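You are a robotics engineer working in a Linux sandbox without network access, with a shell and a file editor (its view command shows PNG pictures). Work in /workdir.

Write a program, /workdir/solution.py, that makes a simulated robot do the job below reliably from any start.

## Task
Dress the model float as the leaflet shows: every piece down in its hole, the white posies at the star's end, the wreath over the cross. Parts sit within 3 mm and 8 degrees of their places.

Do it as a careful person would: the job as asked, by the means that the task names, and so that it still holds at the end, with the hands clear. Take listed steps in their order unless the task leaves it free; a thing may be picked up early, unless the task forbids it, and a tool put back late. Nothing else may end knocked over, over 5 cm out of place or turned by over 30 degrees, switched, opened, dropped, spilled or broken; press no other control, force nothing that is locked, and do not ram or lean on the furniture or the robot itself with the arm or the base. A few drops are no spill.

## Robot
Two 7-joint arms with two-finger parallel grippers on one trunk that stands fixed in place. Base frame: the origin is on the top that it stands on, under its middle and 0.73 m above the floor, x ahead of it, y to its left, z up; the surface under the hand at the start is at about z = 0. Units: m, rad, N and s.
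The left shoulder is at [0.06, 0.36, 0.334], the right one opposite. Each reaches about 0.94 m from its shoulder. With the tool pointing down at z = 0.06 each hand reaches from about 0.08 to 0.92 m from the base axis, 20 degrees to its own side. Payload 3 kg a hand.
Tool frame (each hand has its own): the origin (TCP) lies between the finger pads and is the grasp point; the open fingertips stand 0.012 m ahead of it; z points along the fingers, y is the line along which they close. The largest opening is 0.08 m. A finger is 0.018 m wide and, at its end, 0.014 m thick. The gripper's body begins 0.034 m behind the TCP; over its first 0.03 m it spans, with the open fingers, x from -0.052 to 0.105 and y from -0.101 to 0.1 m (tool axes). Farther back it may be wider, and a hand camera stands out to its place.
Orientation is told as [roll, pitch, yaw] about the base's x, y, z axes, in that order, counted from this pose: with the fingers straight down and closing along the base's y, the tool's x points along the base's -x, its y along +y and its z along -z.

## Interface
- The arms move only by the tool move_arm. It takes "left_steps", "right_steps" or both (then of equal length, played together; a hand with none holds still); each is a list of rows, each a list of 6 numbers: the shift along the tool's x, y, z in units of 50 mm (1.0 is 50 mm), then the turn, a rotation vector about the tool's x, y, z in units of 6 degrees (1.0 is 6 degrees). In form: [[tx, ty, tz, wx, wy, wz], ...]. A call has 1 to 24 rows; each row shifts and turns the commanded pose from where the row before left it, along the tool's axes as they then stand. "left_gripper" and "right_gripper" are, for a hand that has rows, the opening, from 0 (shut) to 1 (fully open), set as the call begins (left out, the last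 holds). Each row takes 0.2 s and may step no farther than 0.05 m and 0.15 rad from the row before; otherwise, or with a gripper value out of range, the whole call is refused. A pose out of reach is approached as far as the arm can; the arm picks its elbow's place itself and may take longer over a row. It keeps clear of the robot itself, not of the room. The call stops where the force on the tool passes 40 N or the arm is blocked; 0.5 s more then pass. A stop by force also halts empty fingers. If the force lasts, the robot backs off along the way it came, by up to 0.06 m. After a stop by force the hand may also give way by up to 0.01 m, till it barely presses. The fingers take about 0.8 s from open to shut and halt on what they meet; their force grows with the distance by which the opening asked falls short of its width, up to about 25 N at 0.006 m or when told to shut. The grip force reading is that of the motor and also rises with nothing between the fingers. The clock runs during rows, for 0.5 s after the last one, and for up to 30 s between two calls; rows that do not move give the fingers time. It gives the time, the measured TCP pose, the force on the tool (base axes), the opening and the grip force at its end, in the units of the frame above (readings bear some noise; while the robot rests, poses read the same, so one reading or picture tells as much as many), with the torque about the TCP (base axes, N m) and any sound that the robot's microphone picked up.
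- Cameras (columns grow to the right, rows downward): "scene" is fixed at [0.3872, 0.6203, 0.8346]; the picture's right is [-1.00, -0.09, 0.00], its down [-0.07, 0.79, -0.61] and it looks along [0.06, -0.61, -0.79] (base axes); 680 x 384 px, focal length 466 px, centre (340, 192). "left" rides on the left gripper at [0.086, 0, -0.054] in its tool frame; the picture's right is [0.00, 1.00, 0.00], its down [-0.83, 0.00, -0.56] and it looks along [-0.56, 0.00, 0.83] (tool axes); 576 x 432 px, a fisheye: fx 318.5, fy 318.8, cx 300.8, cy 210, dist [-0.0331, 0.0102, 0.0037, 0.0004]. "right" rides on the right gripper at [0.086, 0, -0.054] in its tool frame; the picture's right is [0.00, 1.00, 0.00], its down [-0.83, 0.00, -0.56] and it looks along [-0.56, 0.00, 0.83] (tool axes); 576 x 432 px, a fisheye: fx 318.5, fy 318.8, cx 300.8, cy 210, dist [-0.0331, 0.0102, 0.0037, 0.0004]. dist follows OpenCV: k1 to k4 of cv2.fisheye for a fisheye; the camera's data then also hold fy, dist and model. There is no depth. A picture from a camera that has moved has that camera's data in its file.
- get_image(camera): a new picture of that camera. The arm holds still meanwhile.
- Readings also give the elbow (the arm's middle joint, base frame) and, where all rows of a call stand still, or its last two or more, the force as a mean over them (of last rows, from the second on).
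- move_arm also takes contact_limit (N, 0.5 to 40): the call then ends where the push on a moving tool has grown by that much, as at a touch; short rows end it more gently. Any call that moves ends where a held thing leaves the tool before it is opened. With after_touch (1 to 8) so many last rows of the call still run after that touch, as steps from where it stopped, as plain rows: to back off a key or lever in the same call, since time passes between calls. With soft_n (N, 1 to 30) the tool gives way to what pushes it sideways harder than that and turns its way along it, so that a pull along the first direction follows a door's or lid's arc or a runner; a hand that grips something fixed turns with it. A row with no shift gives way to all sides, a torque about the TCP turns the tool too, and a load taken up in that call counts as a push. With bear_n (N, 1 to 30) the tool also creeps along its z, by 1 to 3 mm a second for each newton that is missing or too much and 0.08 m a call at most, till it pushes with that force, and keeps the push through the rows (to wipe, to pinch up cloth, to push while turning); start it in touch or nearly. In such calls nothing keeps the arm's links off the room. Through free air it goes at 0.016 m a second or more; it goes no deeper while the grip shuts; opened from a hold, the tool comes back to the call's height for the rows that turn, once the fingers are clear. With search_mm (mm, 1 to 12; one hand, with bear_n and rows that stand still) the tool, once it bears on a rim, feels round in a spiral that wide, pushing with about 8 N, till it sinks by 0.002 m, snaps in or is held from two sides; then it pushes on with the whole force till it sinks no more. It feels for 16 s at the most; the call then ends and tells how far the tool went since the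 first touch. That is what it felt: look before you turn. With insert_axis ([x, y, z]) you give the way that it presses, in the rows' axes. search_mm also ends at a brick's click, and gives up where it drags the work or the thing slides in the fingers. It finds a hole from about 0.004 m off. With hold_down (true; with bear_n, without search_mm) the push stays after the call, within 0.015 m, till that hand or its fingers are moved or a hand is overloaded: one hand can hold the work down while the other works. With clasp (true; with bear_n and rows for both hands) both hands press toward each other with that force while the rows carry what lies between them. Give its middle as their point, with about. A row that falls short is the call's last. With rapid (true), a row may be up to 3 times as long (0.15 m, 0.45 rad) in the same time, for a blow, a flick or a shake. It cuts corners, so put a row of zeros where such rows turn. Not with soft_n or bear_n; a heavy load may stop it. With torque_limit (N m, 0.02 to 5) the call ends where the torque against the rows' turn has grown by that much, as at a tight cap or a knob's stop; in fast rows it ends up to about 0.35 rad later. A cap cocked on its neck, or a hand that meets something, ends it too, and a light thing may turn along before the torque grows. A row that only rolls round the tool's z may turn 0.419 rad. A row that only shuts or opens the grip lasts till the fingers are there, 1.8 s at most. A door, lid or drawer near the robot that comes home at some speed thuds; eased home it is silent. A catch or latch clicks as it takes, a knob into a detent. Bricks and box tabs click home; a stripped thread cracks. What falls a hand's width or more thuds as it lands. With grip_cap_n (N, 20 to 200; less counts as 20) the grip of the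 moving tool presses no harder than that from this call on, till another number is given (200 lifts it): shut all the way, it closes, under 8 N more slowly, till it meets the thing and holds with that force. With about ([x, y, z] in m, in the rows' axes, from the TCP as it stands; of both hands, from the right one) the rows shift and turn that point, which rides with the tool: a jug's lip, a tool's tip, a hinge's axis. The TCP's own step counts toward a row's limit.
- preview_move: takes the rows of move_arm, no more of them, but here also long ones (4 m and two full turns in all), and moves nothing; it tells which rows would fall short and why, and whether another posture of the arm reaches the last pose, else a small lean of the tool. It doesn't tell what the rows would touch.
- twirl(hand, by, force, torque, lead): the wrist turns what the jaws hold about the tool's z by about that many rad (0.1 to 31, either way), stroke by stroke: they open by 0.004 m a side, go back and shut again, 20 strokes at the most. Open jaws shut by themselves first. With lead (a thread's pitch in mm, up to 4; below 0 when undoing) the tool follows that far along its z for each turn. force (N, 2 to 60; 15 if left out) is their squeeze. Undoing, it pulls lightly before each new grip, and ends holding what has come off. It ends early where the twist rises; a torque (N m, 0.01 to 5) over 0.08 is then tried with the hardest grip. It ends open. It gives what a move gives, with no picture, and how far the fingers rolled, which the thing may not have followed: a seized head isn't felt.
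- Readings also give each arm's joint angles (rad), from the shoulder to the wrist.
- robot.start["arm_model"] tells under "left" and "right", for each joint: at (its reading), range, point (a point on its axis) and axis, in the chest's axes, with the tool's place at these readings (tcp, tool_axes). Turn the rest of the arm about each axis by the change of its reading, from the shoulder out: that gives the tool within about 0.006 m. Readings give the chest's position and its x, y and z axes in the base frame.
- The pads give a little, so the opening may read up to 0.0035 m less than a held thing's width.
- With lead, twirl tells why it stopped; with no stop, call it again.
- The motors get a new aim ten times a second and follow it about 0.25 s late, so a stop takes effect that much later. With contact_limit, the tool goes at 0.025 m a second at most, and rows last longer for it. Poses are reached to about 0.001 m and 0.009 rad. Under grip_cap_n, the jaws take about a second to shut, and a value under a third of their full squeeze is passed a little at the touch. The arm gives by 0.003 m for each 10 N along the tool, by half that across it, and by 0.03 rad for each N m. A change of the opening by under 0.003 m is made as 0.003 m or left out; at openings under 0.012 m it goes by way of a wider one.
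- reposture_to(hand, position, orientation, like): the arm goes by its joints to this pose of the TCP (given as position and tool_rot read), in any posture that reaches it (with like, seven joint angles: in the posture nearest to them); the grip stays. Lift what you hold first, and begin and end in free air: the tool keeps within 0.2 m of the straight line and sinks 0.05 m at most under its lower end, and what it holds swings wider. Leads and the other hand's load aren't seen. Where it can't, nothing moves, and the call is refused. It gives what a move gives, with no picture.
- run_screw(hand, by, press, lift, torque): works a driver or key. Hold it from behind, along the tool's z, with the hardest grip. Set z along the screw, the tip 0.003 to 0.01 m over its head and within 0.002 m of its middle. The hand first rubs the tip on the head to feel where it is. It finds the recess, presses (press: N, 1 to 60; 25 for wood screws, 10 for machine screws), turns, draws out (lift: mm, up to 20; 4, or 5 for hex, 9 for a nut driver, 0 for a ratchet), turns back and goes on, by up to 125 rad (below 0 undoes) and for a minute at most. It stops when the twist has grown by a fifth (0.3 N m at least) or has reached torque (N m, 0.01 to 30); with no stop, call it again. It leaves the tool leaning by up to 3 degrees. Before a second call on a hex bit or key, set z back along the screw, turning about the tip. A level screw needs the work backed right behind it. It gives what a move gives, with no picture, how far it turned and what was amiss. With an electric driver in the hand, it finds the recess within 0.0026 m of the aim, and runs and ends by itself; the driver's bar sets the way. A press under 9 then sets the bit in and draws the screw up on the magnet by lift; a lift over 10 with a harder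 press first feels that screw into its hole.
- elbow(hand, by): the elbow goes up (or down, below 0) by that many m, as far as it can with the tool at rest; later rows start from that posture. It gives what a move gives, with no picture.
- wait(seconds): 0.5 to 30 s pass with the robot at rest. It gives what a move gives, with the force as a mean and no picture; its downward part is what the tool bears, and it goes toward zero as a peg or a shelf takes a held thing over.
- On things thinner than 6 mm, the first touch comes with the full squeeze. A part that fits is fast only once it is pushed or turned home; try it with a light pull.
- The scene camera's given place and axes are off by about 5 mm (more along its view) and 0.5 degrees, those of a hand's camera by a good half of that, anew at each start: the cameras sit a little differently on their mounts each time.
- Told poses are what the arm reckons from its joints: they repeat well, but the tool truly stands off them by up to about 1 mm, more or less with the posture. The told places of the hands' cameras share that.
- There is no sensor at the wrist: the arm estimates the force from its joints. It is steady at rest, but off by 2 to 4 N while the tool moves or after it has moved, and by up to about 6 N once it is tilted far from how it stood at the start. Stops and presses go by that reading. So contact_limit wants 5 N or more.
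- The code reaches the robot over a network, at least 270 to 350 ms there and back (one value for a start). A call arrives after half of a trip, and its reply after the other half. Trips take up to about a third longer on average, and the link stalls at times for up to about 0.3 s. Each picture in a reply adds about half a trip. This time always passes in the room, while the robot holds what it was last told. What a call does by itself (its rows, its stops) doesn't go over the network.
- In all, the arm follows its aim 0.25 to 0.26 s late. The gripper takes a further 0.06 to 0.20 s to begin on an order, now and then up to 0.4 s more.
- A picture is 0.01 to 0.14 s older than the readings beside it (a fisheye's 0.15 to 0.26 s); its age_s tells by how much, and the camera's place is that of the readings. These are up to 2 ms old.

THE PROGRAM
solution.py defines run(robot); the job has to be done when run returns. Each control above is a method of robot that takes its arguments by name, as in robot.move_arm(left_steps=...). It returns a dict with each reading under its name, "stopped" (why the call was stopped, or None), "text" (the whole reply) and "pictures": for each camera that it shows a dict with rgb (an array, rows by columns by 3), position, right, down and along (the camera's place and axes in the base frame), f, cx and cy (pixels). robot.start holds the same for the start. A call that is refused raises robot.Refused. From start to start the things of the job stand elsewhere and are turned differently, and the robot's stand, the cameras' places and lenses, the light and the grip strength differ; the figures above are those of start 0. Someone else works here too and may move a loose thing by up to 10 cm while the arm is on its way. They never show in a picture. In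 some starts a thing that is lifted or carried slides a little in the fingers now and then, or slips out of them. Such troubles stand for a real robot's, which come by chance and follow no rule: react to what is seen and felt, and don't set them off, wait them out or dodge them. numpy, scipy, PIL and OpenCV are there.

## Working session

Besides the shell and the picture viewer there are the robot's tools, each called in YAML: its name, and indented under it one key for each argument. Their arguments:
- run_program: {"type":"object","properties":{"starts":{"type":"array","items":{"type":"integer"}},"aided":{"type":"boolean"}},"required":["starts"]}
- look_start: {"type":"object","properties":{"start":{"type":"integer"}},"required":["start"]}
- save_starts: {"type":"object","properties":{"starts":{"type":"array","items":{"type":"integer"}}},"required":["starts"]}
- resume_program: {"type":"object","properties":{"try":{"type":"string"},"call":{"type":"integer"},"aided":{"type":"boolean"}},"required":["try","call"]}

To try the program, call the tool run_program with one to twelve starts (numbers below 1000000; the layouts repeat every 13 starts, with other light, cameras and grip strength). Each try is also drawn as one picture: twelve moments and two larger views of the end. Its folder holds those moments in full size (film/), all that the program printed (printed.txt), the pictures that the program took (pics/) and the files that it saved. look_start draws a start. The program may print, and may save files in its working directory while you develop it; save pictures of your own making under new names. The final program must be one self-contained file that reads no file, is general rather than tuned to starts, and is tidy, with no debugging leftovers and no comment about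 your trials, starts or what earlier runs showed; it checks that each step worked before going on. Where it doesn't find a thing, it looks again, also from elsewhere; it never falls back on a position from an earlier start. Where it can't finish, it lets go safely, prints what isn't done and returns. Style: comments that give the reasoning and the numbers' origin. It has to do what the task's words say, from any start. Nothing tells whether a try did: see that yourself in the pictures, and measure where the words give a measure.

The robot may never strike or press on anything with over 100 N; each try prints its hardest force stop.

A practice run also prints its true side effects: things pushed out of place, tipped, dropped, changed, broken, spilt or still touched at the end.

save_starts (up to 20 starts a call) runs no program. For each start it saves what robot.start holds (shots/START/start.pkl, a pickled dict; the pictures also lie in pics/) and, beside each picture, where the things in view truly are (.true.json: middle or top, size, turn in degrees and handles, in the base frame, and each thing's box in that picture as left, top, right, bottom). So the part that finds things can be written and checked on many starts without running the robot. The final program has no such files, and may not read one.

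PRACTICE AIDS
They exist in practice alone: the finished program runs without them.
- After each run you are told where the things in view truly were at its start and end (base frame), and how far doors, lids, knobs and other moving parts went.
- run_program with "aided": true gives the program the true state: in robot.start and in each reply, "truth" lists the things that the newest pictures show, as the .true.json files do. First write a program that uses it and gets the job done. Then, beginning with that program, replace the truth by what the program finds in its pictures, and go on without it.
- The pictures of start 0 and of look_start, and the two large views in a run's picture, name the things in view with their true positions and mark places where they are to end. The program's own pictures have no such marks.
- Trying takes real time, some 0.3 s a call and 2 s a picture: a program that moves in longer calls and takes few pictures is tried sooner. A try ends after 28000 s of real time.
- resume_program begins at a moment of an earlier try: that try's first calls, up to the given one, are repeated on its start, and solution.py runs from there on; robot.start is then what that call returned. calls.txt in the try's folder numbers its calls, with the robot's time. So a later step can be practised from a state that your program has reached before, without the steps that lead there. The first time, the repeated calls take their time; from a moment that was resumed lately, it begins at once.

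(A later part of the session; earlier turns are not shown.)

```bash
cd /workdir && cat src/30_seeing.py src/45_clearance.py
```

```text
# ---------------------------------------------------------------- cameras

def gripper_solids(opening):
    """The hand in its tool frame (mm): the robot's data sheet, and side views of one hand by the other."""
    half = opening / MM / 2
    fingers = [box("robot", x, (s * (half + inner), s * (half + outer)), z) for s in (-1, 1)
               for x, inner, outer, z in ((9, 0, 14, (-8, 12)), (10, 4, 22, (-20, -8)), (10.5, 8, 27, (-34, -20)))]
    return fingers + [
        loft("robot", [(-34, 19, 101), (-80, 32, 103), (-108, 32, 103)]),        # palm
        box("robot", (-53, -20), 19, (-92, -48)),                                # the box on its back
        box("robot", (74, 112), 15, (-85, -46)),                                 # camera
        ("robot", np.array([(x, y, z + t) for x, z in ((28, -98), (80, -70)) for y, t in four(7, 8)], float)),  # its stalk
        lathe("robot", [(-150, 80), (-108, 80)], sides=8), lathe("robot", [(-270, 50), (-150, 50)], sides=8)]   # wrist


# The camera in the tool frame, from the data sheet: its axes are the picture's right, its down and its view.
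CAMERA = pose((0.086, 0, -0.054), rot(turn_of([[0, -0.83, -0.56], [1, 0, 0], [0, -0.56, 0.83]])))


class View:
    """One picture with its fisheye camera."""

    def __init__(self, picture, mount, white, tool, opening, robot_parts=()):
        self.rgb = np.asarray(picture["rgb"])
        axes = np.array([picture["right"], picture["down"], picture["along"]]).T
        self.told = pose(picture["position"], rot(turn_of(axes)))
        self.focal = float(picture["f"]), float(picture["fy"])
        self.middle = float(picture["cx"]), float(picture["cy"])
        self.dist = [float(k) for k in picture["dist"]]
        self.mount, self.white = mount, white  # the arm's own arrays, so what is learnt later holds here too
        self.tool, self.opening, self.robot_parts = tool, opening, list(robot_parts)
        self.smooth = cv2.GaussianBlur(self.rgb.astype(np.float32), (0, 0), 0.6)

    @property
    def camera(self):
        """The told pose, set right by what is known of the mount's error."""
        return self.told @ self.mount

    @property
    def eye(self):
        return self.camera[:3, 3]

    def bend(self, theta):
        t2, k = theta * theta, self.dist
        return 1 + t2 * (k[0] + t2 * (k[1] + t2 * (k[2] + t2 * k[3])))

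    def project(self, points):
        camera = self.camera
        return np.stack(self.image_of(*np.moveaxis((points - camera[:3, 3]) @ camera[:3, :3], -1, 0)), -1)

    def image_of(self, x, y, z):
        """Column and row of a point given in the camera's axes."""
        r = np.sqrt(x * x + y * y) + 1e-12
        theta = np.minimum(np.arctan2(r, z), 1.4)
        scale = theta * self.bend(theta) / r
        return x * scale * self.focal[0] + self.middle[0], y * scale * self.focal[1] + self.middle[1]

    def slopes(self, points):
        """Pixels per metre of a point's movement along each base axis: n x 2 x 3."""
        moved = self.project(points[:, None] + np.eye(3) * 1e-5)
        return np.swapaxes(moved - self.project(points)[:, None], 1, 2) / 1e-5

    def rays(self, pixels):
        m = (pixels - self.middle) / self.focal
        theta = reach = np.hypot(m[..., 0], m[..., 1]) + 1e-12
        for _ in range(4):
            theta = reach / self.bend(theta)
        local = np.concatenate([m * (np.sin(theta) / reach)[..., None], np.cos(theta)[..., None]], -1)
        return local @ self.camera[:3, :3].T

    def inside(self, pixels, border=3):
        return ((pixels > border) & (pixels < np.array(self.rgb.shape[1::-1]) - 1 - border)).all(-1)

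    def behind_hand(self, rays, margin):
        """How far the rays go till they meet this camera's own fingers or palm, grown by the margin."""
        origin, rays = spot(inv(self.tool), self.eye), (rays @ self.tool[:3, :3]).astype(np.float32) + 1e-9
        depth = np.full(len(rays), np.inf)
        for _, corners in gripper_solids(self.opening)[:6] + [box("robot", 21, 103, (-60, -35))]:
            a = (corners.min(0) * MM - margin - origin).astype(np.float32) / rays
            b = (corners.max(0) * MM + margin - origin).astype(np.float32) / rays
            enter, leave = np.minimum(a, b).max(1), np.maximum(a, b).min(1)
            depth = np.where((enter < leave) & (enter > 0), np.minimum(depth, enter), depth)
        return depth


# ---------------------------------------------------------------- fitting outlines

# How far a fit may move a thing (three shifts, three turns) that rests on a known level, and one that leans on something.
FLAT = np.array([4 * MM, 4 * MM, 1e-6, 1e-6, 1e-6, 10 * DEG])
FREE = np.array([4 * MM] * 3 + [10 * DEG] * 3)


class Thing:
    def __init__(self, kind, model, T, slack=FLAT):
        self.kind, self.model, self.T, self.slack = kind, model, T, slack

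    @property
    def centre(self):
        return spot(self.T, self.model.centre)


def outline(view, model, T, others, step):
    """Points (model frame) where the picture must show an edge, with the edge's normal and its roughness in pixels."""
    eye = view.eye
    a, b, n1, n2, rough = np.swapaxes(model.edges, 0, 1)
    to_eye = spot(inv(T), eye) - a
    front1, front2 = (n1 * to_eye).sum(1) > 0, (n2 * to_eye).sum(1) > 0
    drawn = (front1 != front2) | (front1 & ((n1 * n2).sum(1) < 0.75))
    a, b, rough = a[drawn], b[drawn], rough[drawn, 0]
    length = np.linalg.norm(view.project(carry(T, a)) - view.project(carry(T, b)), axis=1)
    count = np.where(length > 0.7, np.ceil(np.minimum(length, 600) / step), 0).astype(int)
    edge = np.repeat(np.arange(len(a)), count)
    share = (np.arange(len(edge)) - np.repeat(np.cumsum(count) - count, count) + 0.5) / count[edge]
    points = a[edge] + (b - a)[edge] * share[:, None]
    pixels = view.project(carry(T, points))
    along = unit(view.project(carry(T, points + unit(b - a)[edge] * 1e-4)) - pixels)
    keep = view.inside(pixels, 5)
    points, pixels, normals, rough = points[keep], pixels[keep], along[keep, ::-1] * (1, -1), rough[edge[keep]]
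    # An edge shows where the two sides of it differ and nothing lies in front of it.
    reach = np.linalg.norm(carry(T, points) - eye, axis=1)
    rays = view.rays(np.vstack([pixels - 0.6 * normals, pixels + 0.6 * normals]))
    depth, material = (v.reshape(2, -1) for v in model.cast(T, eye, rays))
    far = np.minimum(depth, 9)
    keep = (material[0] != material[1]) | (np.abs(far[0] - far[1]) > 5 * MM)
    keep &= (far.max(0) > 0.99 * reach - MM) & (far.min(0) < 1.01 * reach + MM)
    points, pixels, normals, reach, rough = points[keep], pixels[keep], normals[keep], reach[keep], rough[keep]
    rays = view.rays(np.vstack([pixels - 2 * normals, pixels + 2 * normals]))
    cover = view.behind_hand(rays, 1.2 * MM)
    for other in [*others, *view.robot_parts]:
        cover = np.minimum(cover, other.model.cast(other.T, eye, rays)[0] + 3 * MM)
    keep = np.flatnonzero(cover.reshape(2, -1).min(0) > reach)
    keep = keep[np.unique(np.floor(pixels[keep] / (0.6 * step)), axis=0, return_index=True)[1]]
    return points[keep], normals[keep], (rough * view.focal[0] / reach)[keep]


def find_edges(view, pixels, normals, spread):
    """The offset along each normal to the likeliest colour step within its spread, and how clear that step is (0 to 1)."""
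    offsets = np.arange(-2 * spread.max() - 2.5, 2 * spread.max() + 2.6, 0.5)
    along = normals[:, ::-1] * (1, -1)
    line = pixels[:, None] + normals[:, None] * offsets[:, None]
    colour = sum(cv2.remap(view.smooth, (line + side * along[:, None]).astype(np.float32), None, cv2.INTER_CUBIC,
                           borderMode=cv2.BORDER_REPLICATE) for side in (-1, 0, 1)) / 3
    step = np.linalg.norm(colour[:, 2:] - colour[:, :-2], axis=2)
    before, here, after = step[:, :-2], step[:, 1:-1], step[:, 2:]
    # A step of 10 grey levels a pixel stands well over the grain; stronger ones aren't better.
    clear = here ** 2 / (here ** 2 + 10.0 ** 2)
    far = np.abs(offsets[2:-2]) / spread[:, None]
    merit = clear * here ** 0.3 * np.exp(-0.5 * far ** 2) * ((here >= before) & (here > after) & (far < 3.5))
    at = np.arange(len(pixels)), merit.argmax(1)
    peak = 0.25 * (after - before)[at] / np.maximum((2 * here - before - after)[at], 1e-6)
    return offsets[2:-2][at[1]] + np.clip(peak, -0.25, 0.25), clear[at] * (merit[at] > 0)


def edge_equations(view, points, normals, rough, spread):
    """For outline points in the base frame: their misses, how clear they are, and the misses' slopes with a shift.

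    A miss counts in pixels on a smooth edge, and in as much more as a rough one may stand off.
    """
    grain = np.hypot(1, rough)
    miss, clear = find_edges(view, view.project(points), normals, np.hypot(spread, rough))
    return miss / grain, clear, np.einsum("ni,nij->nj", normals, view.slopes(points)) / grain[:, None]


def weight_of(clear):
    """Errors along one outline go together, so a view counts as some 40 points of half a pixel."""
    return clear * min(1.0, 40 / len(clear)) / 0.5 ** 2


def solve_robustly(rows, miss, weight, prior, offset, spread):
    """The step that best removes the misses, with far-off ones discounted."""
    step = np.zeros(len(prior))
    for scale in (2.0, 1.0, 0.6, 0.6):
        w = weight / (1 + ((miss - rows @ step) / (scale * spread)) ** 2) ** 2
        information = rows.T @ (rows * w[:, None]) + np.diag(prior ** -2.0)
        step = np.linalg.solve(information, rows.T @ (w * miss) - offset / prior ** 2)
    return step


class Fit:
    """The pose at which a model's outline best matches the views.

    The model may leave T by about `slack`: three shifts and three turns in `frame`.
    `support` is the share of the outline that lies on an edge in the pictures, and `weakest`
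    that share among the edges that face the worst way: a box that slid along its side keeps the others.
    """

    def __init__(self, model, T, views, slack, frame=None, others=(), spreads=(4, 2, 1.2, 1)):
        frame = pose(spot(T, model.centre)) if frame is None else frame
        self.T, self.support, self.weakest, self.count = T, 0.0, 1.0, 0
        moved = np.zeros(6)
        step = 3 if model.radius < 0.1 else 7
        for spread in spreads:
            parts = []
            for view in views:
                points, normals, rough = outline(view, model, self.T, others, step)
                if len(points) >= 8:
                    points = carry(self.T, points)
                    miss, clear, slope = edge_equations(view, points, normals, rough, spread)
                    lever = np.cross(points - spot(frame, moved[:3]), slope)
                    parts.append((np.hstack([slope @ frame[:3, :3], lever @ frame[:3, :3]]), miss, weight_of(clear), clear))
            if not parts:
                return
            rows, miss, weight, clear = (np.concatenate(part) for part in zip(*parts))
            change = solve_robustly(rows, miss, weight, slack, moved, spread)
            moved = moved + change
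            self.T = frame @ pose(moved[:3], rot(moved[3:])) @ inv(frame) @ T
        on_edge = clear * np.exp(-0.5 * (miss - rows @ change) ** 2)
        facing_way = (unit(rows[:, :2]) @ rot(np.outer(np.arange(0, 180, 15) * DEG, UP))[:, :2, 0].T) ** 4
        self.support, self.count = on_edge.mean(), len(miss)
        self.weakest = ((on_edge @ facing_way + 6) / (facing_way.sum(0) + 6)).min()  # under six points prove nothing


def calibrate(thing, views, mount, others=()):
    """Find a camera's mount error (changed in place) together with the pose of a thing on the table."""
    prior = np.array([4 * MM] * 3 + [0.5 * DEG] * 3 + [0.1, 0.1, 0.3])
    for spread in (6, 4, 3, 2, 1.5, 1, 1):
        parts = []
        for view in views:
            points, normals, rough = outline(view, thing.model, thing.T, others, 5)
            if len(points) >= 30:
                points, axes = carry(thing.T, points), view.camera[:3, :3]
                miss, clear, slope = edge_equations(view, points, normals, rough, spread)
                yaw = np.cross(points - thing.T[:3, 3], slope)[:, 2:]
                parts.append((np.hstack([-slope @ axes, -np.cross(points - view.eye, slope) @ axes, slope[:, :2], yaw]),
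                              miss, 4 * weight_of(clear)))
        if not parts:
            return
        rows, miss, weight = (np.concatenate(part) for part in zip(*parts))
        offset = np.r_[mount[:3, 3], turn_of(mount[:3, :3]), 0, 0, 0]
        change = solve_robustly(rows, miss, weight, prior, offset, spread)
        mount[:] = mount @ pose(change[:3], rot(change[3:6]))
        thing.T = pose(thing.T[:3, 3] + (*change[6:8], 0), rot(UP * change[8]) @ thing.T[:3, :3])


# ---------------------------------------------------------------- keeping clear

class Heights:
    """The height of everything over a square of the table.

    A hand that is clear of it can come straight down, and go straight up again.
    """

    def __init__(self, things, middle, half, cell):
        self.corner, self.cell, self.grown = np.asarray(middle[:2]) - half, cell, {}
        self.map = np.zeros((int(2 * half / cell),) * 2, np.float32)
        for thing in things:
            corners = (carry(thing.T, thing.model.corners)[:, :2] - self.corner) / cell
            low, high = (np.clip(v, 0, len(self.map)).astype(int) for v in (corners.min(0), corners.max(0) + 2))
            cells = np.mgrid[low[0]:high[0], low[1]:high[1]].reshape(2, -1).T
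            for part in np.array_split(cells, 1 + len(cells) * len(thing.model.planes) // 1000000):
                at = tuple(part.T)
                self.map[at] = np.maximum(self.map[at], thing.model.tops(thing.T, self.corner + part * cell))

    def widened(self, margin):
        reach = int(round(margin / self.cell))
        if reach not in self.grown:
            x, y = np.mgrid[-reach:reach + 1, -reach:reach + 1]
            self.grown[reach] = cv2.dilate(self.map, (np.hypot(x, y) <= reach + 0.3).astype(np.uint8))
        return self.grown[reach]

    def at_least(self, heights):
        higher = copy.copy(self)
        higher.map, higher.grown = np.maximum(self.map, heights), {}
        return higher

    def room(self, points, margin):
        """How high the points stand over all that lies within the margin of them sideways."""
        cells = np.clip((points[..., :2] - self.corner) / self.cell + 0.5, 0, len(self.map) - 1).astype(np.int32)
        return points[..., 2] - self.widened(margin)[cells[..., 0], cells[..., 1]]


def table_map(things):
    """A coarse map of all that the arms can reach."""
    return Heights(things, (0.3, 0), 0.8, 5 * MM)


def spot_map(things, middle):
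    """A fine map, wide enough for a leaning hand."""
    return Heights(things, middle, 0.24, MM)


def spread_over(solid, spacing):
    """Points on a convex solid's edges and faces, about `spacing` mm apart."""
    hull, points = ConvexHull(solid[1]), []
    for a, b, c in hull.points[hull.simplices]:
        n = int(max(np.linalg.norm(b - a), np.linalg.norm(c - a), np.linalg.norm(c - b)) / spacing * 2) + 1
        i, j = np.triu_indices(n + 1)
        points.append(a + np.outer(i, b - a) / n + np.outer(n - j, c - a) / n)
    points = np.vstack(points)
    points = points[np.argsort(-np.linalg.norm(points - hull.points.mean(0), axis=1))]
    return points[np.unique(np.floor(points / spacing + 0.5), axis=0, return_index=True)[1]] * MM


# Points on the hand: close together near the fingertips, wider apart farther back.
FINGER = np.vstack([spread_over(solid, 3) for solid in gripper_solids(0)[3:6]])
BODY = np.vstack([spread_over(solid, spacing) for solid, spacing in zip(gripper_solids(0)[6:], (6, 5, 6, 5, 16, 25))])
BODY = BODY[(BODY[:, 2] > -70 * MM) | (np.arange(len(BODY)) % 3 == 0)]
ROUGH_HAND = np.vstack([spread_over(solid, 22) for solid in gripper_solids(OPEN)])
OPEN_HAND = Model(gripper_solids(OPEN), spacing=None)
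STAND_MAP = table_map([Thing("stand", STAND, np.eye(4))])
UNSEEN = STAND_MAP.at_least(0.27)  # the leaflet and the cross on the float, the tallest things, are 0.263 m high
MARGINS = np.array([1, 2, 3, 4.5, 6, 9]) * MM


def fingers(opening):
    side = FINGER + (0, opening / 2, 0)
    return np.vstack([side, side * (1, -1, 1)])


def clearance(heights, tools, opening):
    """For each tool pose, the widest of MARGINS that the hand keeps from everything, or 0.

    Fingertips may come within a millimetre of what is under them: heights are the best known sizes.
    """
    kept, alive = np.zeros(len(tools)), np.arange(len(tools))
    for points in (BODY[::9], fingers(opening)[::5]):
        alive = alive[heights.room(carry(tools[alive], points), MARGINS[0]).min(1) > 0]
    for part in np.array_split(alive, 1 + len(alive) // 100):
        body, tips = (carry(tools[part], points).astype(np.float32) for points in (BODY, fingers(opening)))
        for margin in MARGINS:
            clear = heights.room(body, margin).min(1) > min(margin, 6 * MM)
            clear &= heights.room(tips, margin).min(1) > MM
            part, body, tips = part[clear], body[clear], tips[clear]
            kept[part] = margin
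    return kept
```

```bash
cd /workdir && cat src/47_finding.py src/48_scene.py
```

```text
# ---------------------------------------------------------------- finding things by colour and shape

TINT_LOW, TINT_STEP, TINT_COUNT = np.array([-0.2, -1.8, -2.6]), np.array([0.015, 0.025, 0.2]), (114, 96, 18)
HALF_SIZE = np.stack(np.meshgrid(np.arange(288), np.arange(216)), -1).reshape(-1, 2) * 2.0


def likelihoods():
    """For each material and each tint, the logarithm of that tint's likelihood."""
    tint = np.indices(TINT_COUNT, np.float32).reshape(3, -1).T * np.float32(TINT_STEP) + np.float32(TINT_LOW)
    table = {}
    for name, (*mean, s_red, s_blue, s_light, red_blue, red_light, blue_light) in COLOURS.items():
        red, blue, light = (tint - np.float32(mean)).T
        far = (((red - red_blue * blue - red_light * light) / s_red) ** 2
               + ((blue - blue_light * light) / s_blue) ** 2 + (light / s_light) ** 2)
        # Student's t with 6 degrees of freedom: its tails take in glints and deep shade.
        table[name] = 0.07 / (s_red * s_blue * s_light) * (1 + far / 6) ** -4.5
    table["anything"] = np.mean(list(table.values()), axis=0)
    table["skirt"] = np.maximum(table["skirt"], table["band"] / 2)  # it has a gilt fringe
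    table["walnut"] = np.maximum(table["walnut"], table["hole"])  # in shade it is black
    for metal in ("gold", "silver"):
        table[metal] = np.maximum(table[metal], 5 * (tint[:, 2] > 0.35))  # glints
    table["paper"] = table["robot"] = np.maximum(table["white"], table["anything"])
    # The floor of 0.05 lets a pixel that fits nothing, as on an edge, count for nothing.
    return np.log(np.array([table[name] for name in MATERIAL]) + 0.05).astype(np.float32)


LIKELIHOOD = likelihoods()


def tints(view, white):
    light = np.log(view.smooth[::2, ::2].reshape(-1, 3) * (150 / white) + 8)  # the 8 tames the grain in the dark
    return np.stack([light[:, 0] - light[:, 1], light[:, 2] - light[:, 1], light.mean(1) - np.log(158)], 1)


def table_colour(views):
    """The table is the least red of the large surfaces; its colour takes the camera's cast out."""
    rgb = np.vstack([view.smooth[::6, ::6].reshape(-1, 3) for view in views])
    rgb = rgb[rgb.min(1) > 40]
    hue = np.log(rgb[:, [0, 2]] / rgb[:, [1]])
    alike = hue[:, 0] < np.percentile(hue[:, 0], 15)
    for _ in range(3):
        alike = np.linalg.norm(hue - np.median(hue[alike], axis=0), axis=1) < 0.04
    return np.exp(np.insert(np.median(hue[alike], axis=0), 1, 0)) * np.median(rgb[alike, 1])


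class Backdrop:
    """A view at half size, with how far off and how likely each pixel is by the things known so far."""

    def __init__(self, view, table=None, things=()):
        self.view, self.rays = view, view.rays(HALF_SIZE).astype(np.float32)
        steps = np.clip((tints(view, view.white) - TINT_LOW) / TINT_STEP + 0.5, 0, np.array(TINT_COUNT) - 1)
        self.tint = np.ravel_multi_index(steps.astype(int).T, TINT_COUNT).astype(np.int32)
        self.depth = view.eye[2] / np.maximum(-self.rays[:, 2], 0.05)
        self.known = LIKELIHOOD[MATERIAL["anything"], self.tint]
        if table is not None:
            on_table = table.holds(view.eye + self.rays * self.depth[:, None], 0.015)
            beyond = np.max([LIKELIHOOD[MATERIAL[name], self.tint] for name in ("table", "floor", "robot")], axis=0)
            self.known = np.where(on_table, LIKELIHOOD[MATERIAL["table"], self.tint], beyond)
        self.depth = np.minimum(self.depth, view.behind_hand(self.rays, 1.5 * MM))
        self.depth[np.linalg.norm(HALF_SIZE - view.middle, axis=1) > 325] = 0  # outside the lens's circle
        for thing in [*view.robot_parts, *things]:
            self.paint(thing)

    def paint(self, thing):
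        depth, material = thing.model.cast(thing.T, self.view.eye, self.rays)
        front = depth < self.depth
        self.depth[front], self.known[front] = depth[front], LIKELIHOOD[material[front], self.tint[front]]

    def with_things(self, things):
        more = copy.copy(self)
        more.depth, more.known = self.depth.copy(), self.known.copy()
        for thing in things:
            more.paint(thing)
        return more

    def gain(self, x, y, z, materials, behind):
        """For points in the camera's axes: by how much their materials explain the picture better, and if they show."""
        column, row = (np.rint(v / 2).astype(np.int32) for v in self.view.image_of(x, y, z))
        pixel = np.clip(row, 0, 215) * 288 + np.clip(column, 0, 287)
        shows = (pixel == row * 288 + column) & (column < 288) & (np.sqrt(x * x + y * y + z * z) < self.depth[pixel] + behind)
        return np.clip(LIKELIHOOD[materials, self.tint[pixel]] - self.known[pixel], -3, 3) * shows, shows

    def gain_at(self, points, materials, behind):
        return self.gain(*carry(inv(self.view.camera), points).T, materials, behind)

    def likelihood_at(self, points, material):
        """How much more the points that show look like this material than like a hole."""
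        return np.sum(self.gain_at(points, MATERIAL[material], 3 * MM)[0] - self.gain_at(points, MATERIAL["hole"], 3 * MM)[0])


def judge(backdrops, model, poses, every=1):
    """For each pose: the gain summed over the solid angle that shows, its mean, and how many whole views that is."""
    total, area, views = np.zeros((3, len(poses)))
    for backdrop in backdrops:
        T = (inv(backdrop.view.camera) @ poses).astype(np.float32)
        shown = model.shown[((spot(inv(T), (0, 0, 0)) - model.centre) @ SIDES.T).argmax(1), ::every]
        points = T[:, :3, :3] @ model.skin[::every].T.astype(np.float32) + T[:, :3, 3:]
        gain, shows = backdrop.gain(*np.swapaxes(points, 0, 1), model.skin_materials[::every], 3 * MM)
        shown = shown / (points * points).sum(1)
        total += (gain * shown).sum(1)
        area += (shows * shown).sum(1)
        views += (shows * shown).sum(1) / shown.sum(1)
    return total, total / np.maximum(area, 1e-9), views


def distinct(poses, totals, count, turns):
    """The best of the poses that differ by 40 degrees or 4 cm, for a thing that has so many like turns about its axis."""
    chosen, totals = [], totals.copy()
    while len(chosen) < count and np.isfinite(totals).any():
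        chosen.append(poses[totals.argmax()])
        change = inv(chosen[-1]) @ poses
        spin = np.angle(np.exp(1j * turns * np.arctan2(change[:, 1, 0], change[:, 0, 0]))) / max(turns, 1)
        totals[(change[:, 2, 2] > np.cos(40 * DEG)) & (np.abs(spin) < 40 * DEG)
               & (np.linalg.norm(change[:, :3, 3], axis=1) < 0.04)] = -np.inf
    return np.array(chosen)


def climb(backdrops, model, poses, spreads, rounds, every=1):
    """Better each pose by ever smaller random changes (three shifts, three turns). Gives the poses and their totals."""
    for shrink in 0.72 ** np.arange(rounds):
        change = RANDOM.normal(size=(20, len(poses), 6)) * spreads * shrink
        change[0] = 0
        centres = spot(poses, model.centre)
        tries = pose(centres + change[..., :3], rot(change[..., 3:].reshape(-1, 3)).reshape(20, -1, 3, 3)) @ shifted(poses, -centres)
        totals = judge(backdrops, model, tries.reshape(-1, 4, 4), every)[0].reshape(20, -1)
        poses = tries[totals.argmax(0), np.arange(len(poses))]
    return poses, totals.max(0)


def facing(backdrops, point, count):
    """The views that show a point largest."""
    seeing = [b for b in backdrops if b.view.inside(b.view.project(point), -20)]
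    return sorted(seeing, key=lambda b: np.linalg.norm(b.view.eye - point))[:count]


class Table:
    """The table top's outline: the convex hull of the largest patch that has its colour in the views."""

    def __init__(self, backdrops):
        cells = np.moveaxis(np.mgrid[-0.3:1.1:0.01, -0.9:0.9:0.01, 0:1], 0, -1)[:, :, 0]
        gain = sum(b.gain_at(cells.reshape(-1, 3), MATERIAL["table"], MM)[0] for b in backdrops)
        green = cv2.morphologyEx((gain.reshape(cells.shape[:2]) > 1).astype(np.uint8), cv2.MORPH_OPEN, np.ones((2, 2)))
        _, patches, sizes, _ = cv2.connectedComponentsWithStats(cv2.dilate(green, np.ones((9, 9))))
        largest = (patches == 1 + sizes[1:, cv2.CC_STAT_AREA].argmax()) & (green > 0)
        self.sides = ConvexHull(cells[largest][:, :2]).equations

    def holds(self, points, margin=0.0):
        return (points[..., :2] @ self.sides[:, :2].T + self.sides[:, 2]).max(-1) < -margin


def find_fixture(backdrops, kind, model):
    """The best place for a large thing that stands flat on the table, anywhere in front of the robot."""
    x, y, yaw = np.mgrid[0.1:0.85:0.05, -0.5:0.51:0.05, 0:360:24].reshape(3, -1)
    poses = pose(np.stack([x, y, 0 * x], 1), rot(np.outer(yaw * DEG, UP)))
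    totals = np.concatenate([judge(backdrops, model, part, every=10)[0] for part in np.array_split(poses, 4)])
    for count, spread, every in ((16, 0.025, 8), (5, 0.025, 5), (2, 0.012, 2), (1, 0.005, 1)):
        poses, totals = climb(backdrops, model, distinct(poses, totals, count, 1), spread * np.array([1, 1, 0, 0, 0, 7]), 5, every)
    T = poses[totals.argmax()]
    return Thing(kind, model, T) if judge(backdrops, model, T[None])[1][0] > 1 else None


# The materials that give pieces away.
TELLTALES = {"red": ["mound"], "pink": ["pink posy"], "wax": ["taper"], "silver": ["lantern"], "amber": ["lantern"],
             "white": ["white posy", "cross"], "gold": ["candlestick", "knocker"], "yellow": ["wreath"]}


def unexplained(backdrops, material, allowed):
    """Places where the views agree on a material that the known things don't account for."""
    index, cell, points = MATERIAL[material], 6 * MM, [np.zeros((0, 3))]
    for b in backdrops:
        odd = (LIKELIHOOD[index, b.tint] - b.known > 2.5).astype(np.uint8).reshape(216, 288)
        odd = np.flatnonzero(cv2.erode(odd, np.ones((2, 2))).ravel() * (b.depth > 0.1) * (b.rays[:, 2] < -0.3))
        odd = odd[::1 + len(odd) // 400]
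        back = np.arange(0.004, 0.13, cell) / -b.rays[odd, 2:]
        points.append((b.view.eye + b.rays[odd, None] * (b.depth[odd, None] - back)[..., None]).reshape(-1, 3))
    cells = np.round(np.vstack(points) / cell)
    points = cells[np.unique(cells @ (1e8, 1e4, 1), return_index=True)[1]] * cell
    points = points[allowed(points)]
    gain, views = np.sum([b.gain_at(points, index, 0) for b in backdrops], axis=0)
    merit, seeds = gain / (views + 1), []
    while merit.max(initial=0) > 1.1 and len(seeds) < 8:
        seeds.append(points[merit.argmax()])
        merit[np.linalg.norm(points - seeds[-1], axis=1) < 0.025] = 0
    return seeds


def guesses_around(backdrops, kind, material, seed, level):
    """Good poses of a piece that have this material at the seed: at rest on the level under it, and of any turn."""
    model, n = MODELS[kind], 400
    skin = model.skin[model.skin_materials == MATERIAL[material]]
    anchors = pose(skin[RANDOM.integers(len(skin), size=n)])
    rests = model.rests[RANDOM.integers(0 if level > 0 else 1, len(model.rests), n)]
    rests = pose(UP * level, rot(np.outer(RANDOM.uniform(-np.pi, np.pi, n), UP))) @ rests
    rests = shifted(rests, (seed - (rests @ anchors)[:, :3, 3]) * (1, 1, 0))
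    free = pose(seed, Rotation.from_quat(RANDOM.normal(size=(n, 4))).as_matrix()) @ inv(anchors)
    guesses = []
    for poses, slack, count, rounds in ((rests, FLAT, 10 if TURNS[kind] else 4, 5), (free, FREE, 4, 8)):
        poses = distinct(poses, judge(backdrops, model, poses, every=2)[0], count, TURNS[kind])
        poses, totals = climb(backdrops, model, poses, slack * 1.5, rounds, every=2)
        guesses += [Thing(kind, model, T, slack) for T in distinct(poses, totals, count, TURNS[kind])]
    return guesses


# ---------------------------------------------------------------- what lies where

class Trouble(Exception):
    """A step didn't go as planned; the message says how."""


class Place:
    """Where a piece is to end, in the float's frame, its step in the leaflet, and the place that carries it."""

    def __init__(self, step, kind, xy, z, on=None):
        self.step, self.kind, self.T, self.on = step, kind, pose(np.array([*xy, z]) * MM), on


def leaflet_order():
    mound = Place(1, "mound", (0, 0), TIER)
    sticks = [Place(2, "candlestick", xy, TIER) for xy in STICK_HOLES]
    cross = Place(6, "cross", (0, 0), TIER + 28.5, on=mound)
    return [mound, Place(1, "knocker", SLOT, DECK), *sticks,
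            *(Place(3, "white posy" if y < 0 else "pink posy", (x, y), DECK) for x, y in POSY_HOLES),
            *(Place(4, "lantern", xy, DECK) for xy in LANTERN_HOLES),
            *(Place(5, "taper", xy, TIER + 41, on=stick) for xy, stick in zip(STICK_HOLES, sticks)),
            cross, Place(7, "wreath", (0, 0), TIER + 28.5 + 92, on=cross)]


PLACES = leaflet_order()
# How far a thing may be from where it was seen before: about the error of a view from far off.
SETTLED = np.array([2 * MM, 2 * MM, 1e-6, 1e-6, 1e-6, 1 * DEG])


def overlap(piece, thing):
    """How deep a piece, but for its pin, reaches into another thing."""
    body = piece.model.skin[piece.model.skin[:, 2] > 0]
    return -thing.model.distance(carry(inv(thing.T) @ piece.T, body)).min()


def sits_at(kind, T, goal, within):
    """Whether a piece at T is within so many metres and 6 degrees of the goal; the task allows 8."""
    miss = inv(turned_like(goal, T, TURNS[kind])) @ T
    return np.linalg.norm(miss[:3, 3]) < within and np.linalg.norm(turn_of(miss[:3, :3])) < 6 * DEG


class Scene:
    """Everything on the table, as last seen. It begins with the table and the float."""

    def __init__(self, views, arms):
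        self.arms, self.stand = arms, Thing("stand", STAND, np.eye(4))
        self.boards, self.leaflet, self.loose, self.seated = [], None, [], {}
        self.table = Table([Backdrop(view) for view in views])
        self.float = find_fixture([Backdrop(view, self.table, [self.stand]) for view in views[::2]], "float", FLOAT)
        if self.float is None:
            raise Trouble("the float isn't to be seen")

    @property
    def fixtures(self):
        return [thing for thing in (self.stand, self.float, self.leaflet, *self.boards) if thing]

    @property
    def things(self):
        return [*self.fixtures, *self.seated.values(), *self.loose]

    def but(self, thing):
        return [other for other in self.things if other is not thing]

    def around(self, thing, reach=0.12):
        """The other things that could hide a part of this one."""
        return [other for other in self.but(thing)
                if np.linalg.norm(other.centre - thing.centre) < other.model.radius + thing.model.radius + reach]

    def heights(self):
        return table_map(self.things)

    def safe_heights(self):
        """The heights that hold even if a thing has been moved by 10 cm since it was seen."""
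        return STAND_MAP.at_least(table_map(self.but(self.stand)).widened(0.1))

    def missing(self, kind):
        known = self.things + [arm.load for arm in self.arms if arm.load]
        return sum(place.kind == kind for place in PLACES) - sum(thing.kind == kind for thing in known)

    def goal(self, place):
        return self.float.T @ place.T

    def seat(self, place):
        """Note a place as filled. What carries it must be there, too."""
        self.seated[place] = Thing(place.kind, MODELS[place.kind], self.goal(place))
        if place.on:
            self.seat(place.on)

    def could_hold_piece(self, points):
        free = self.table.holds(points, 5 * MM) & (points[:, 2] > 0)
        for thing in self.fixtures:
            free &= thing.model.distance(carry(inv(thing.T), points)) > (0 if thing.kind in ("float", "board") else 0.012)
        return free

    def level(self, xy):
        """The height of the face under a place."""
        return max([0.0] + [thing.model.tops(thing.T, xy[None, :2])[0] for thing in (self.float, *self.boards)])

    def fit(self, thing, views, **options):
        fit = Fit(thing.model, thing.T, views, thing.slack, others=self.around(thing), **options)
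        thing.T, thing.support = fit.T, fit.support
        return fit

    def confirm(self, views):
        """Measure the float and the boards anew, as far as they show; what is stuck in them goes along."""
        for thing in (self.float, *self.boards):
            fit = Fit(thing.model, thing.T, views, SETTLED, others=self.around(thing), spreads=(5, 2.5, 1.2))
            if fit.count < 40:
                continue
            if fit.weakest < 0.3 or np.linalg.norm((fit.T - thing.T)[:3, 3]) > 8 * MM:
                raise Trouble(f"the {thing.kind} isn't where it was")
            for piece in (*self.seated.values(), *self.loose):
                if thing.model.distance(spot(inv(thing.T) @ piece.T, (0, 0, -5 * MM))) < 0 and piece.T[2, 2] > 0.99:
                    piece.T = fit.T @ inv(thing.T) @ piece.T
            thing.T = fit.T
        for place, piece in self.seated.items():
            piece.T = self.goal(place)

    def take_stock(self, views, earlier):
        """Find all the rest. From an earlier scene come the float's heading and the places that were filled."""
        backdrops = [Backdrop(view, self.table, self.fixtures) for view in views]
        ends = [self.float.T, self.float.T @ flat_pose(0, 0, 0, np.pi)]
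        if earlier:
            self.float.T = max(ends, key=lambda T: T[:3, 0] @ earlier.float.T[:3, 0])
        else:  # only the star's end has a slot; the other one is bare deck
            slot = np.array([(x, SLOT[1] + y, DECK) for x in (-6, -3, 0, 3, 6) for y in (-1.5, 1.5)]) * MM
            self.float.T = min(ends, key=lambda T: sum(b.likelihood_at(carry(T, slot), "deck") for b in backdrops))
        for _ in range(2):
            if board := find_fixture(backdrops, "board", BOARD):
                self.fit(board, views, spreads=(8, 6, 4, 2, 1))
                self.boards.append(board)
                for backdrop in backdrops:
                    backdrop.paint(board)
        self.leaflet = find_fixture(backdrops, "leaflet", LEAFLET)
        backdrops = [b.with_things([self.leaflet] if self.leaflet else []) for b in backdrops]
        self.keep_seated(earlier.seated if earlier else [], backdrops)
        backdrops = [b.with_things(self.seated.values()) for b in backdrops]
        self.find_pieces(backdrops, [Thing(p.kind, p.model, p.T, p.slack) for p in earlier.loose] if earlier else [])
        return backdrops

    def keep_seated(self, places, backdrops):
        """Take these places as filled, but for those where the pictures clearly show no such piece."""
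        pieces = {place: Thing(place.kind, MODELS[place.kind], self.goal(place)) for place in places}
        bare = [b.with_things(pieces.values()) for b in backdrops]
        for hidden, backdrop in zip(bare, backdrops):
            hidden.known = backdrop.known
        for place, piece in pieces.items():
            _, mean, views = np.ravel(judge(bare, piece.model, piece.T[None]))
            if mean > 0.5 or views < 1:
                self.seat(place)

    def possible(self, guess):
        """Whether a piece can lie so: on the table, and not sunk in anything."""
        return (self.could_hold_piece(guess.centre[None])[0] and carry(guess.T, guess.model.corners)[:, 2].min() > -6 * MM
                and all(overlap(guess, other) < 5 * MM for other in self.around(guess, 0)))

    def rate(self, guess, backdrops):
        """How well a guess at a piece matches in colour and outline once it is fitted."""
        self.fit(guess, [b.view for b in backdrops])
        total, mean, views = np.ravel(judge(backdrops, guess.model, guess.T[None]))
        # With three more freedoms a leaning pose always matches a little better.
        return (mean > 1 and views > 1.2 and self.possible(guess)) * total * guess.support * (1 if guess.slack is FLAT else 0.85)

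    def find_pieces(self, backdrops, guesses=()):
        """Add the missing pieces that the views show: first the guesses and those in holes, then those anywhere."""
        guesses = [*guesses, *(Thing(p.kind, MODELS[p.kind], self.goal(p)) for p in PLACES if p not in self.seated)]
        for board, hole in itertools.product(self.boards, BOARD_HOLES):
            guesses += [Thing(kind, model, board.T @ pose(np.array([*hole, BOARD_TOP]) * MM)) for kind, model in MODELS.items()]
        self.accept([(guess, facing(backdrops, guess.centre, 5)) for guess in guesses], backdrops, 1.5, 0.5)
        for least in (1.7, 1.0):
            guesses = []
            for material, kinds in TELLTALES.items():
                kinds = [kind for kind in kinds if self.missing(kind) > 0]
                for seed in unexplained(backdrops, material, self.could_hold_piece) if kinds else []:
                    seeing = facing(backdrops, seed, 5)
                    guesses += [(guess, seeing) for kind in kinds
                                for guess in guesses_around(seeing, kind, material, seed, self.level(seed)) if self.possible(guess)]
            self.accept(guesses, backdrops, least, 0.33)
        for piece, place in itertools.product(list(self.loose), PLACES):
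            if piece.kind == place.kind and sits_at(place.kind, piece.T, self.goal(place), 4 * MM):
                self.loose.remove(piece)
                self.seat(place)

    def accept(self, guesses, backdrops, least_gain, least_support):
        """Take the clearest guess against its rivals, let it explain its pixels away, and go on with the next."""
        while guesses := self.ranked(guesses, least_gain):
            leader, seeing = guesses[0]
            rivals = [guess for guess, _ in guesses if np.linalg.norm(guess.centre - leader.centre) < 0.025]
            guesses = [pair for pair in guesses if pair[0] not in rivals]
            best, best_rate = None, 0
            for count, guess in enumerate(rivals[:30]):
                # A true pose has over 0.6 of its outline on edges as a rule; a false one that has the right colours, 0.4.
                if count >= 4 and best and best.support > 0.6:
                    break
                rate = self.rate(guess, seeing)
                if rate > best_rate and guess.support > least_support:
                    best, best_rate = guess, rate
            if best:
                self.loose.append(best)
                for backdrop in backdrops:
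                    backdrop.paint(best)

    def ranked(self, guesses, least):
        """The guesses that are still open and explain enough, the best first and each only once."""
        scored, kept = [], []
        for guess, seeing in guesses:
            if self.missing(guess.kind) > 0 and all(np.linalg.norm(guess.centre - p.centre) > 0.012 for p in self.loose):
                total, mean, _ = np.ravel(judge(seeing, guess.model, guess.T[None]))
                if mean > least:
                    scored.append((total / len(seeing) * (1 if guess.slack is FLAT else 0.8), guess, seeing))
        for _, guess, seeing in sorted(scored, key=lambda entry: -entry[0]):
            if not any(guess.kind == other.kind and guess.slack is other.slack and guess.T[:3, 2] @ other.T[:3, 2] > 0.97
                       and np.linalg.norm(guess.centre - other.centre) < 3 * MM
                       and not (TURNS[guess.kind] and abs(guess.T[:3, 0] @ other.T[:3, 0]) < 0.97) for other, _ in kept):
                kept.append((guess, seeing))
        return kept
```

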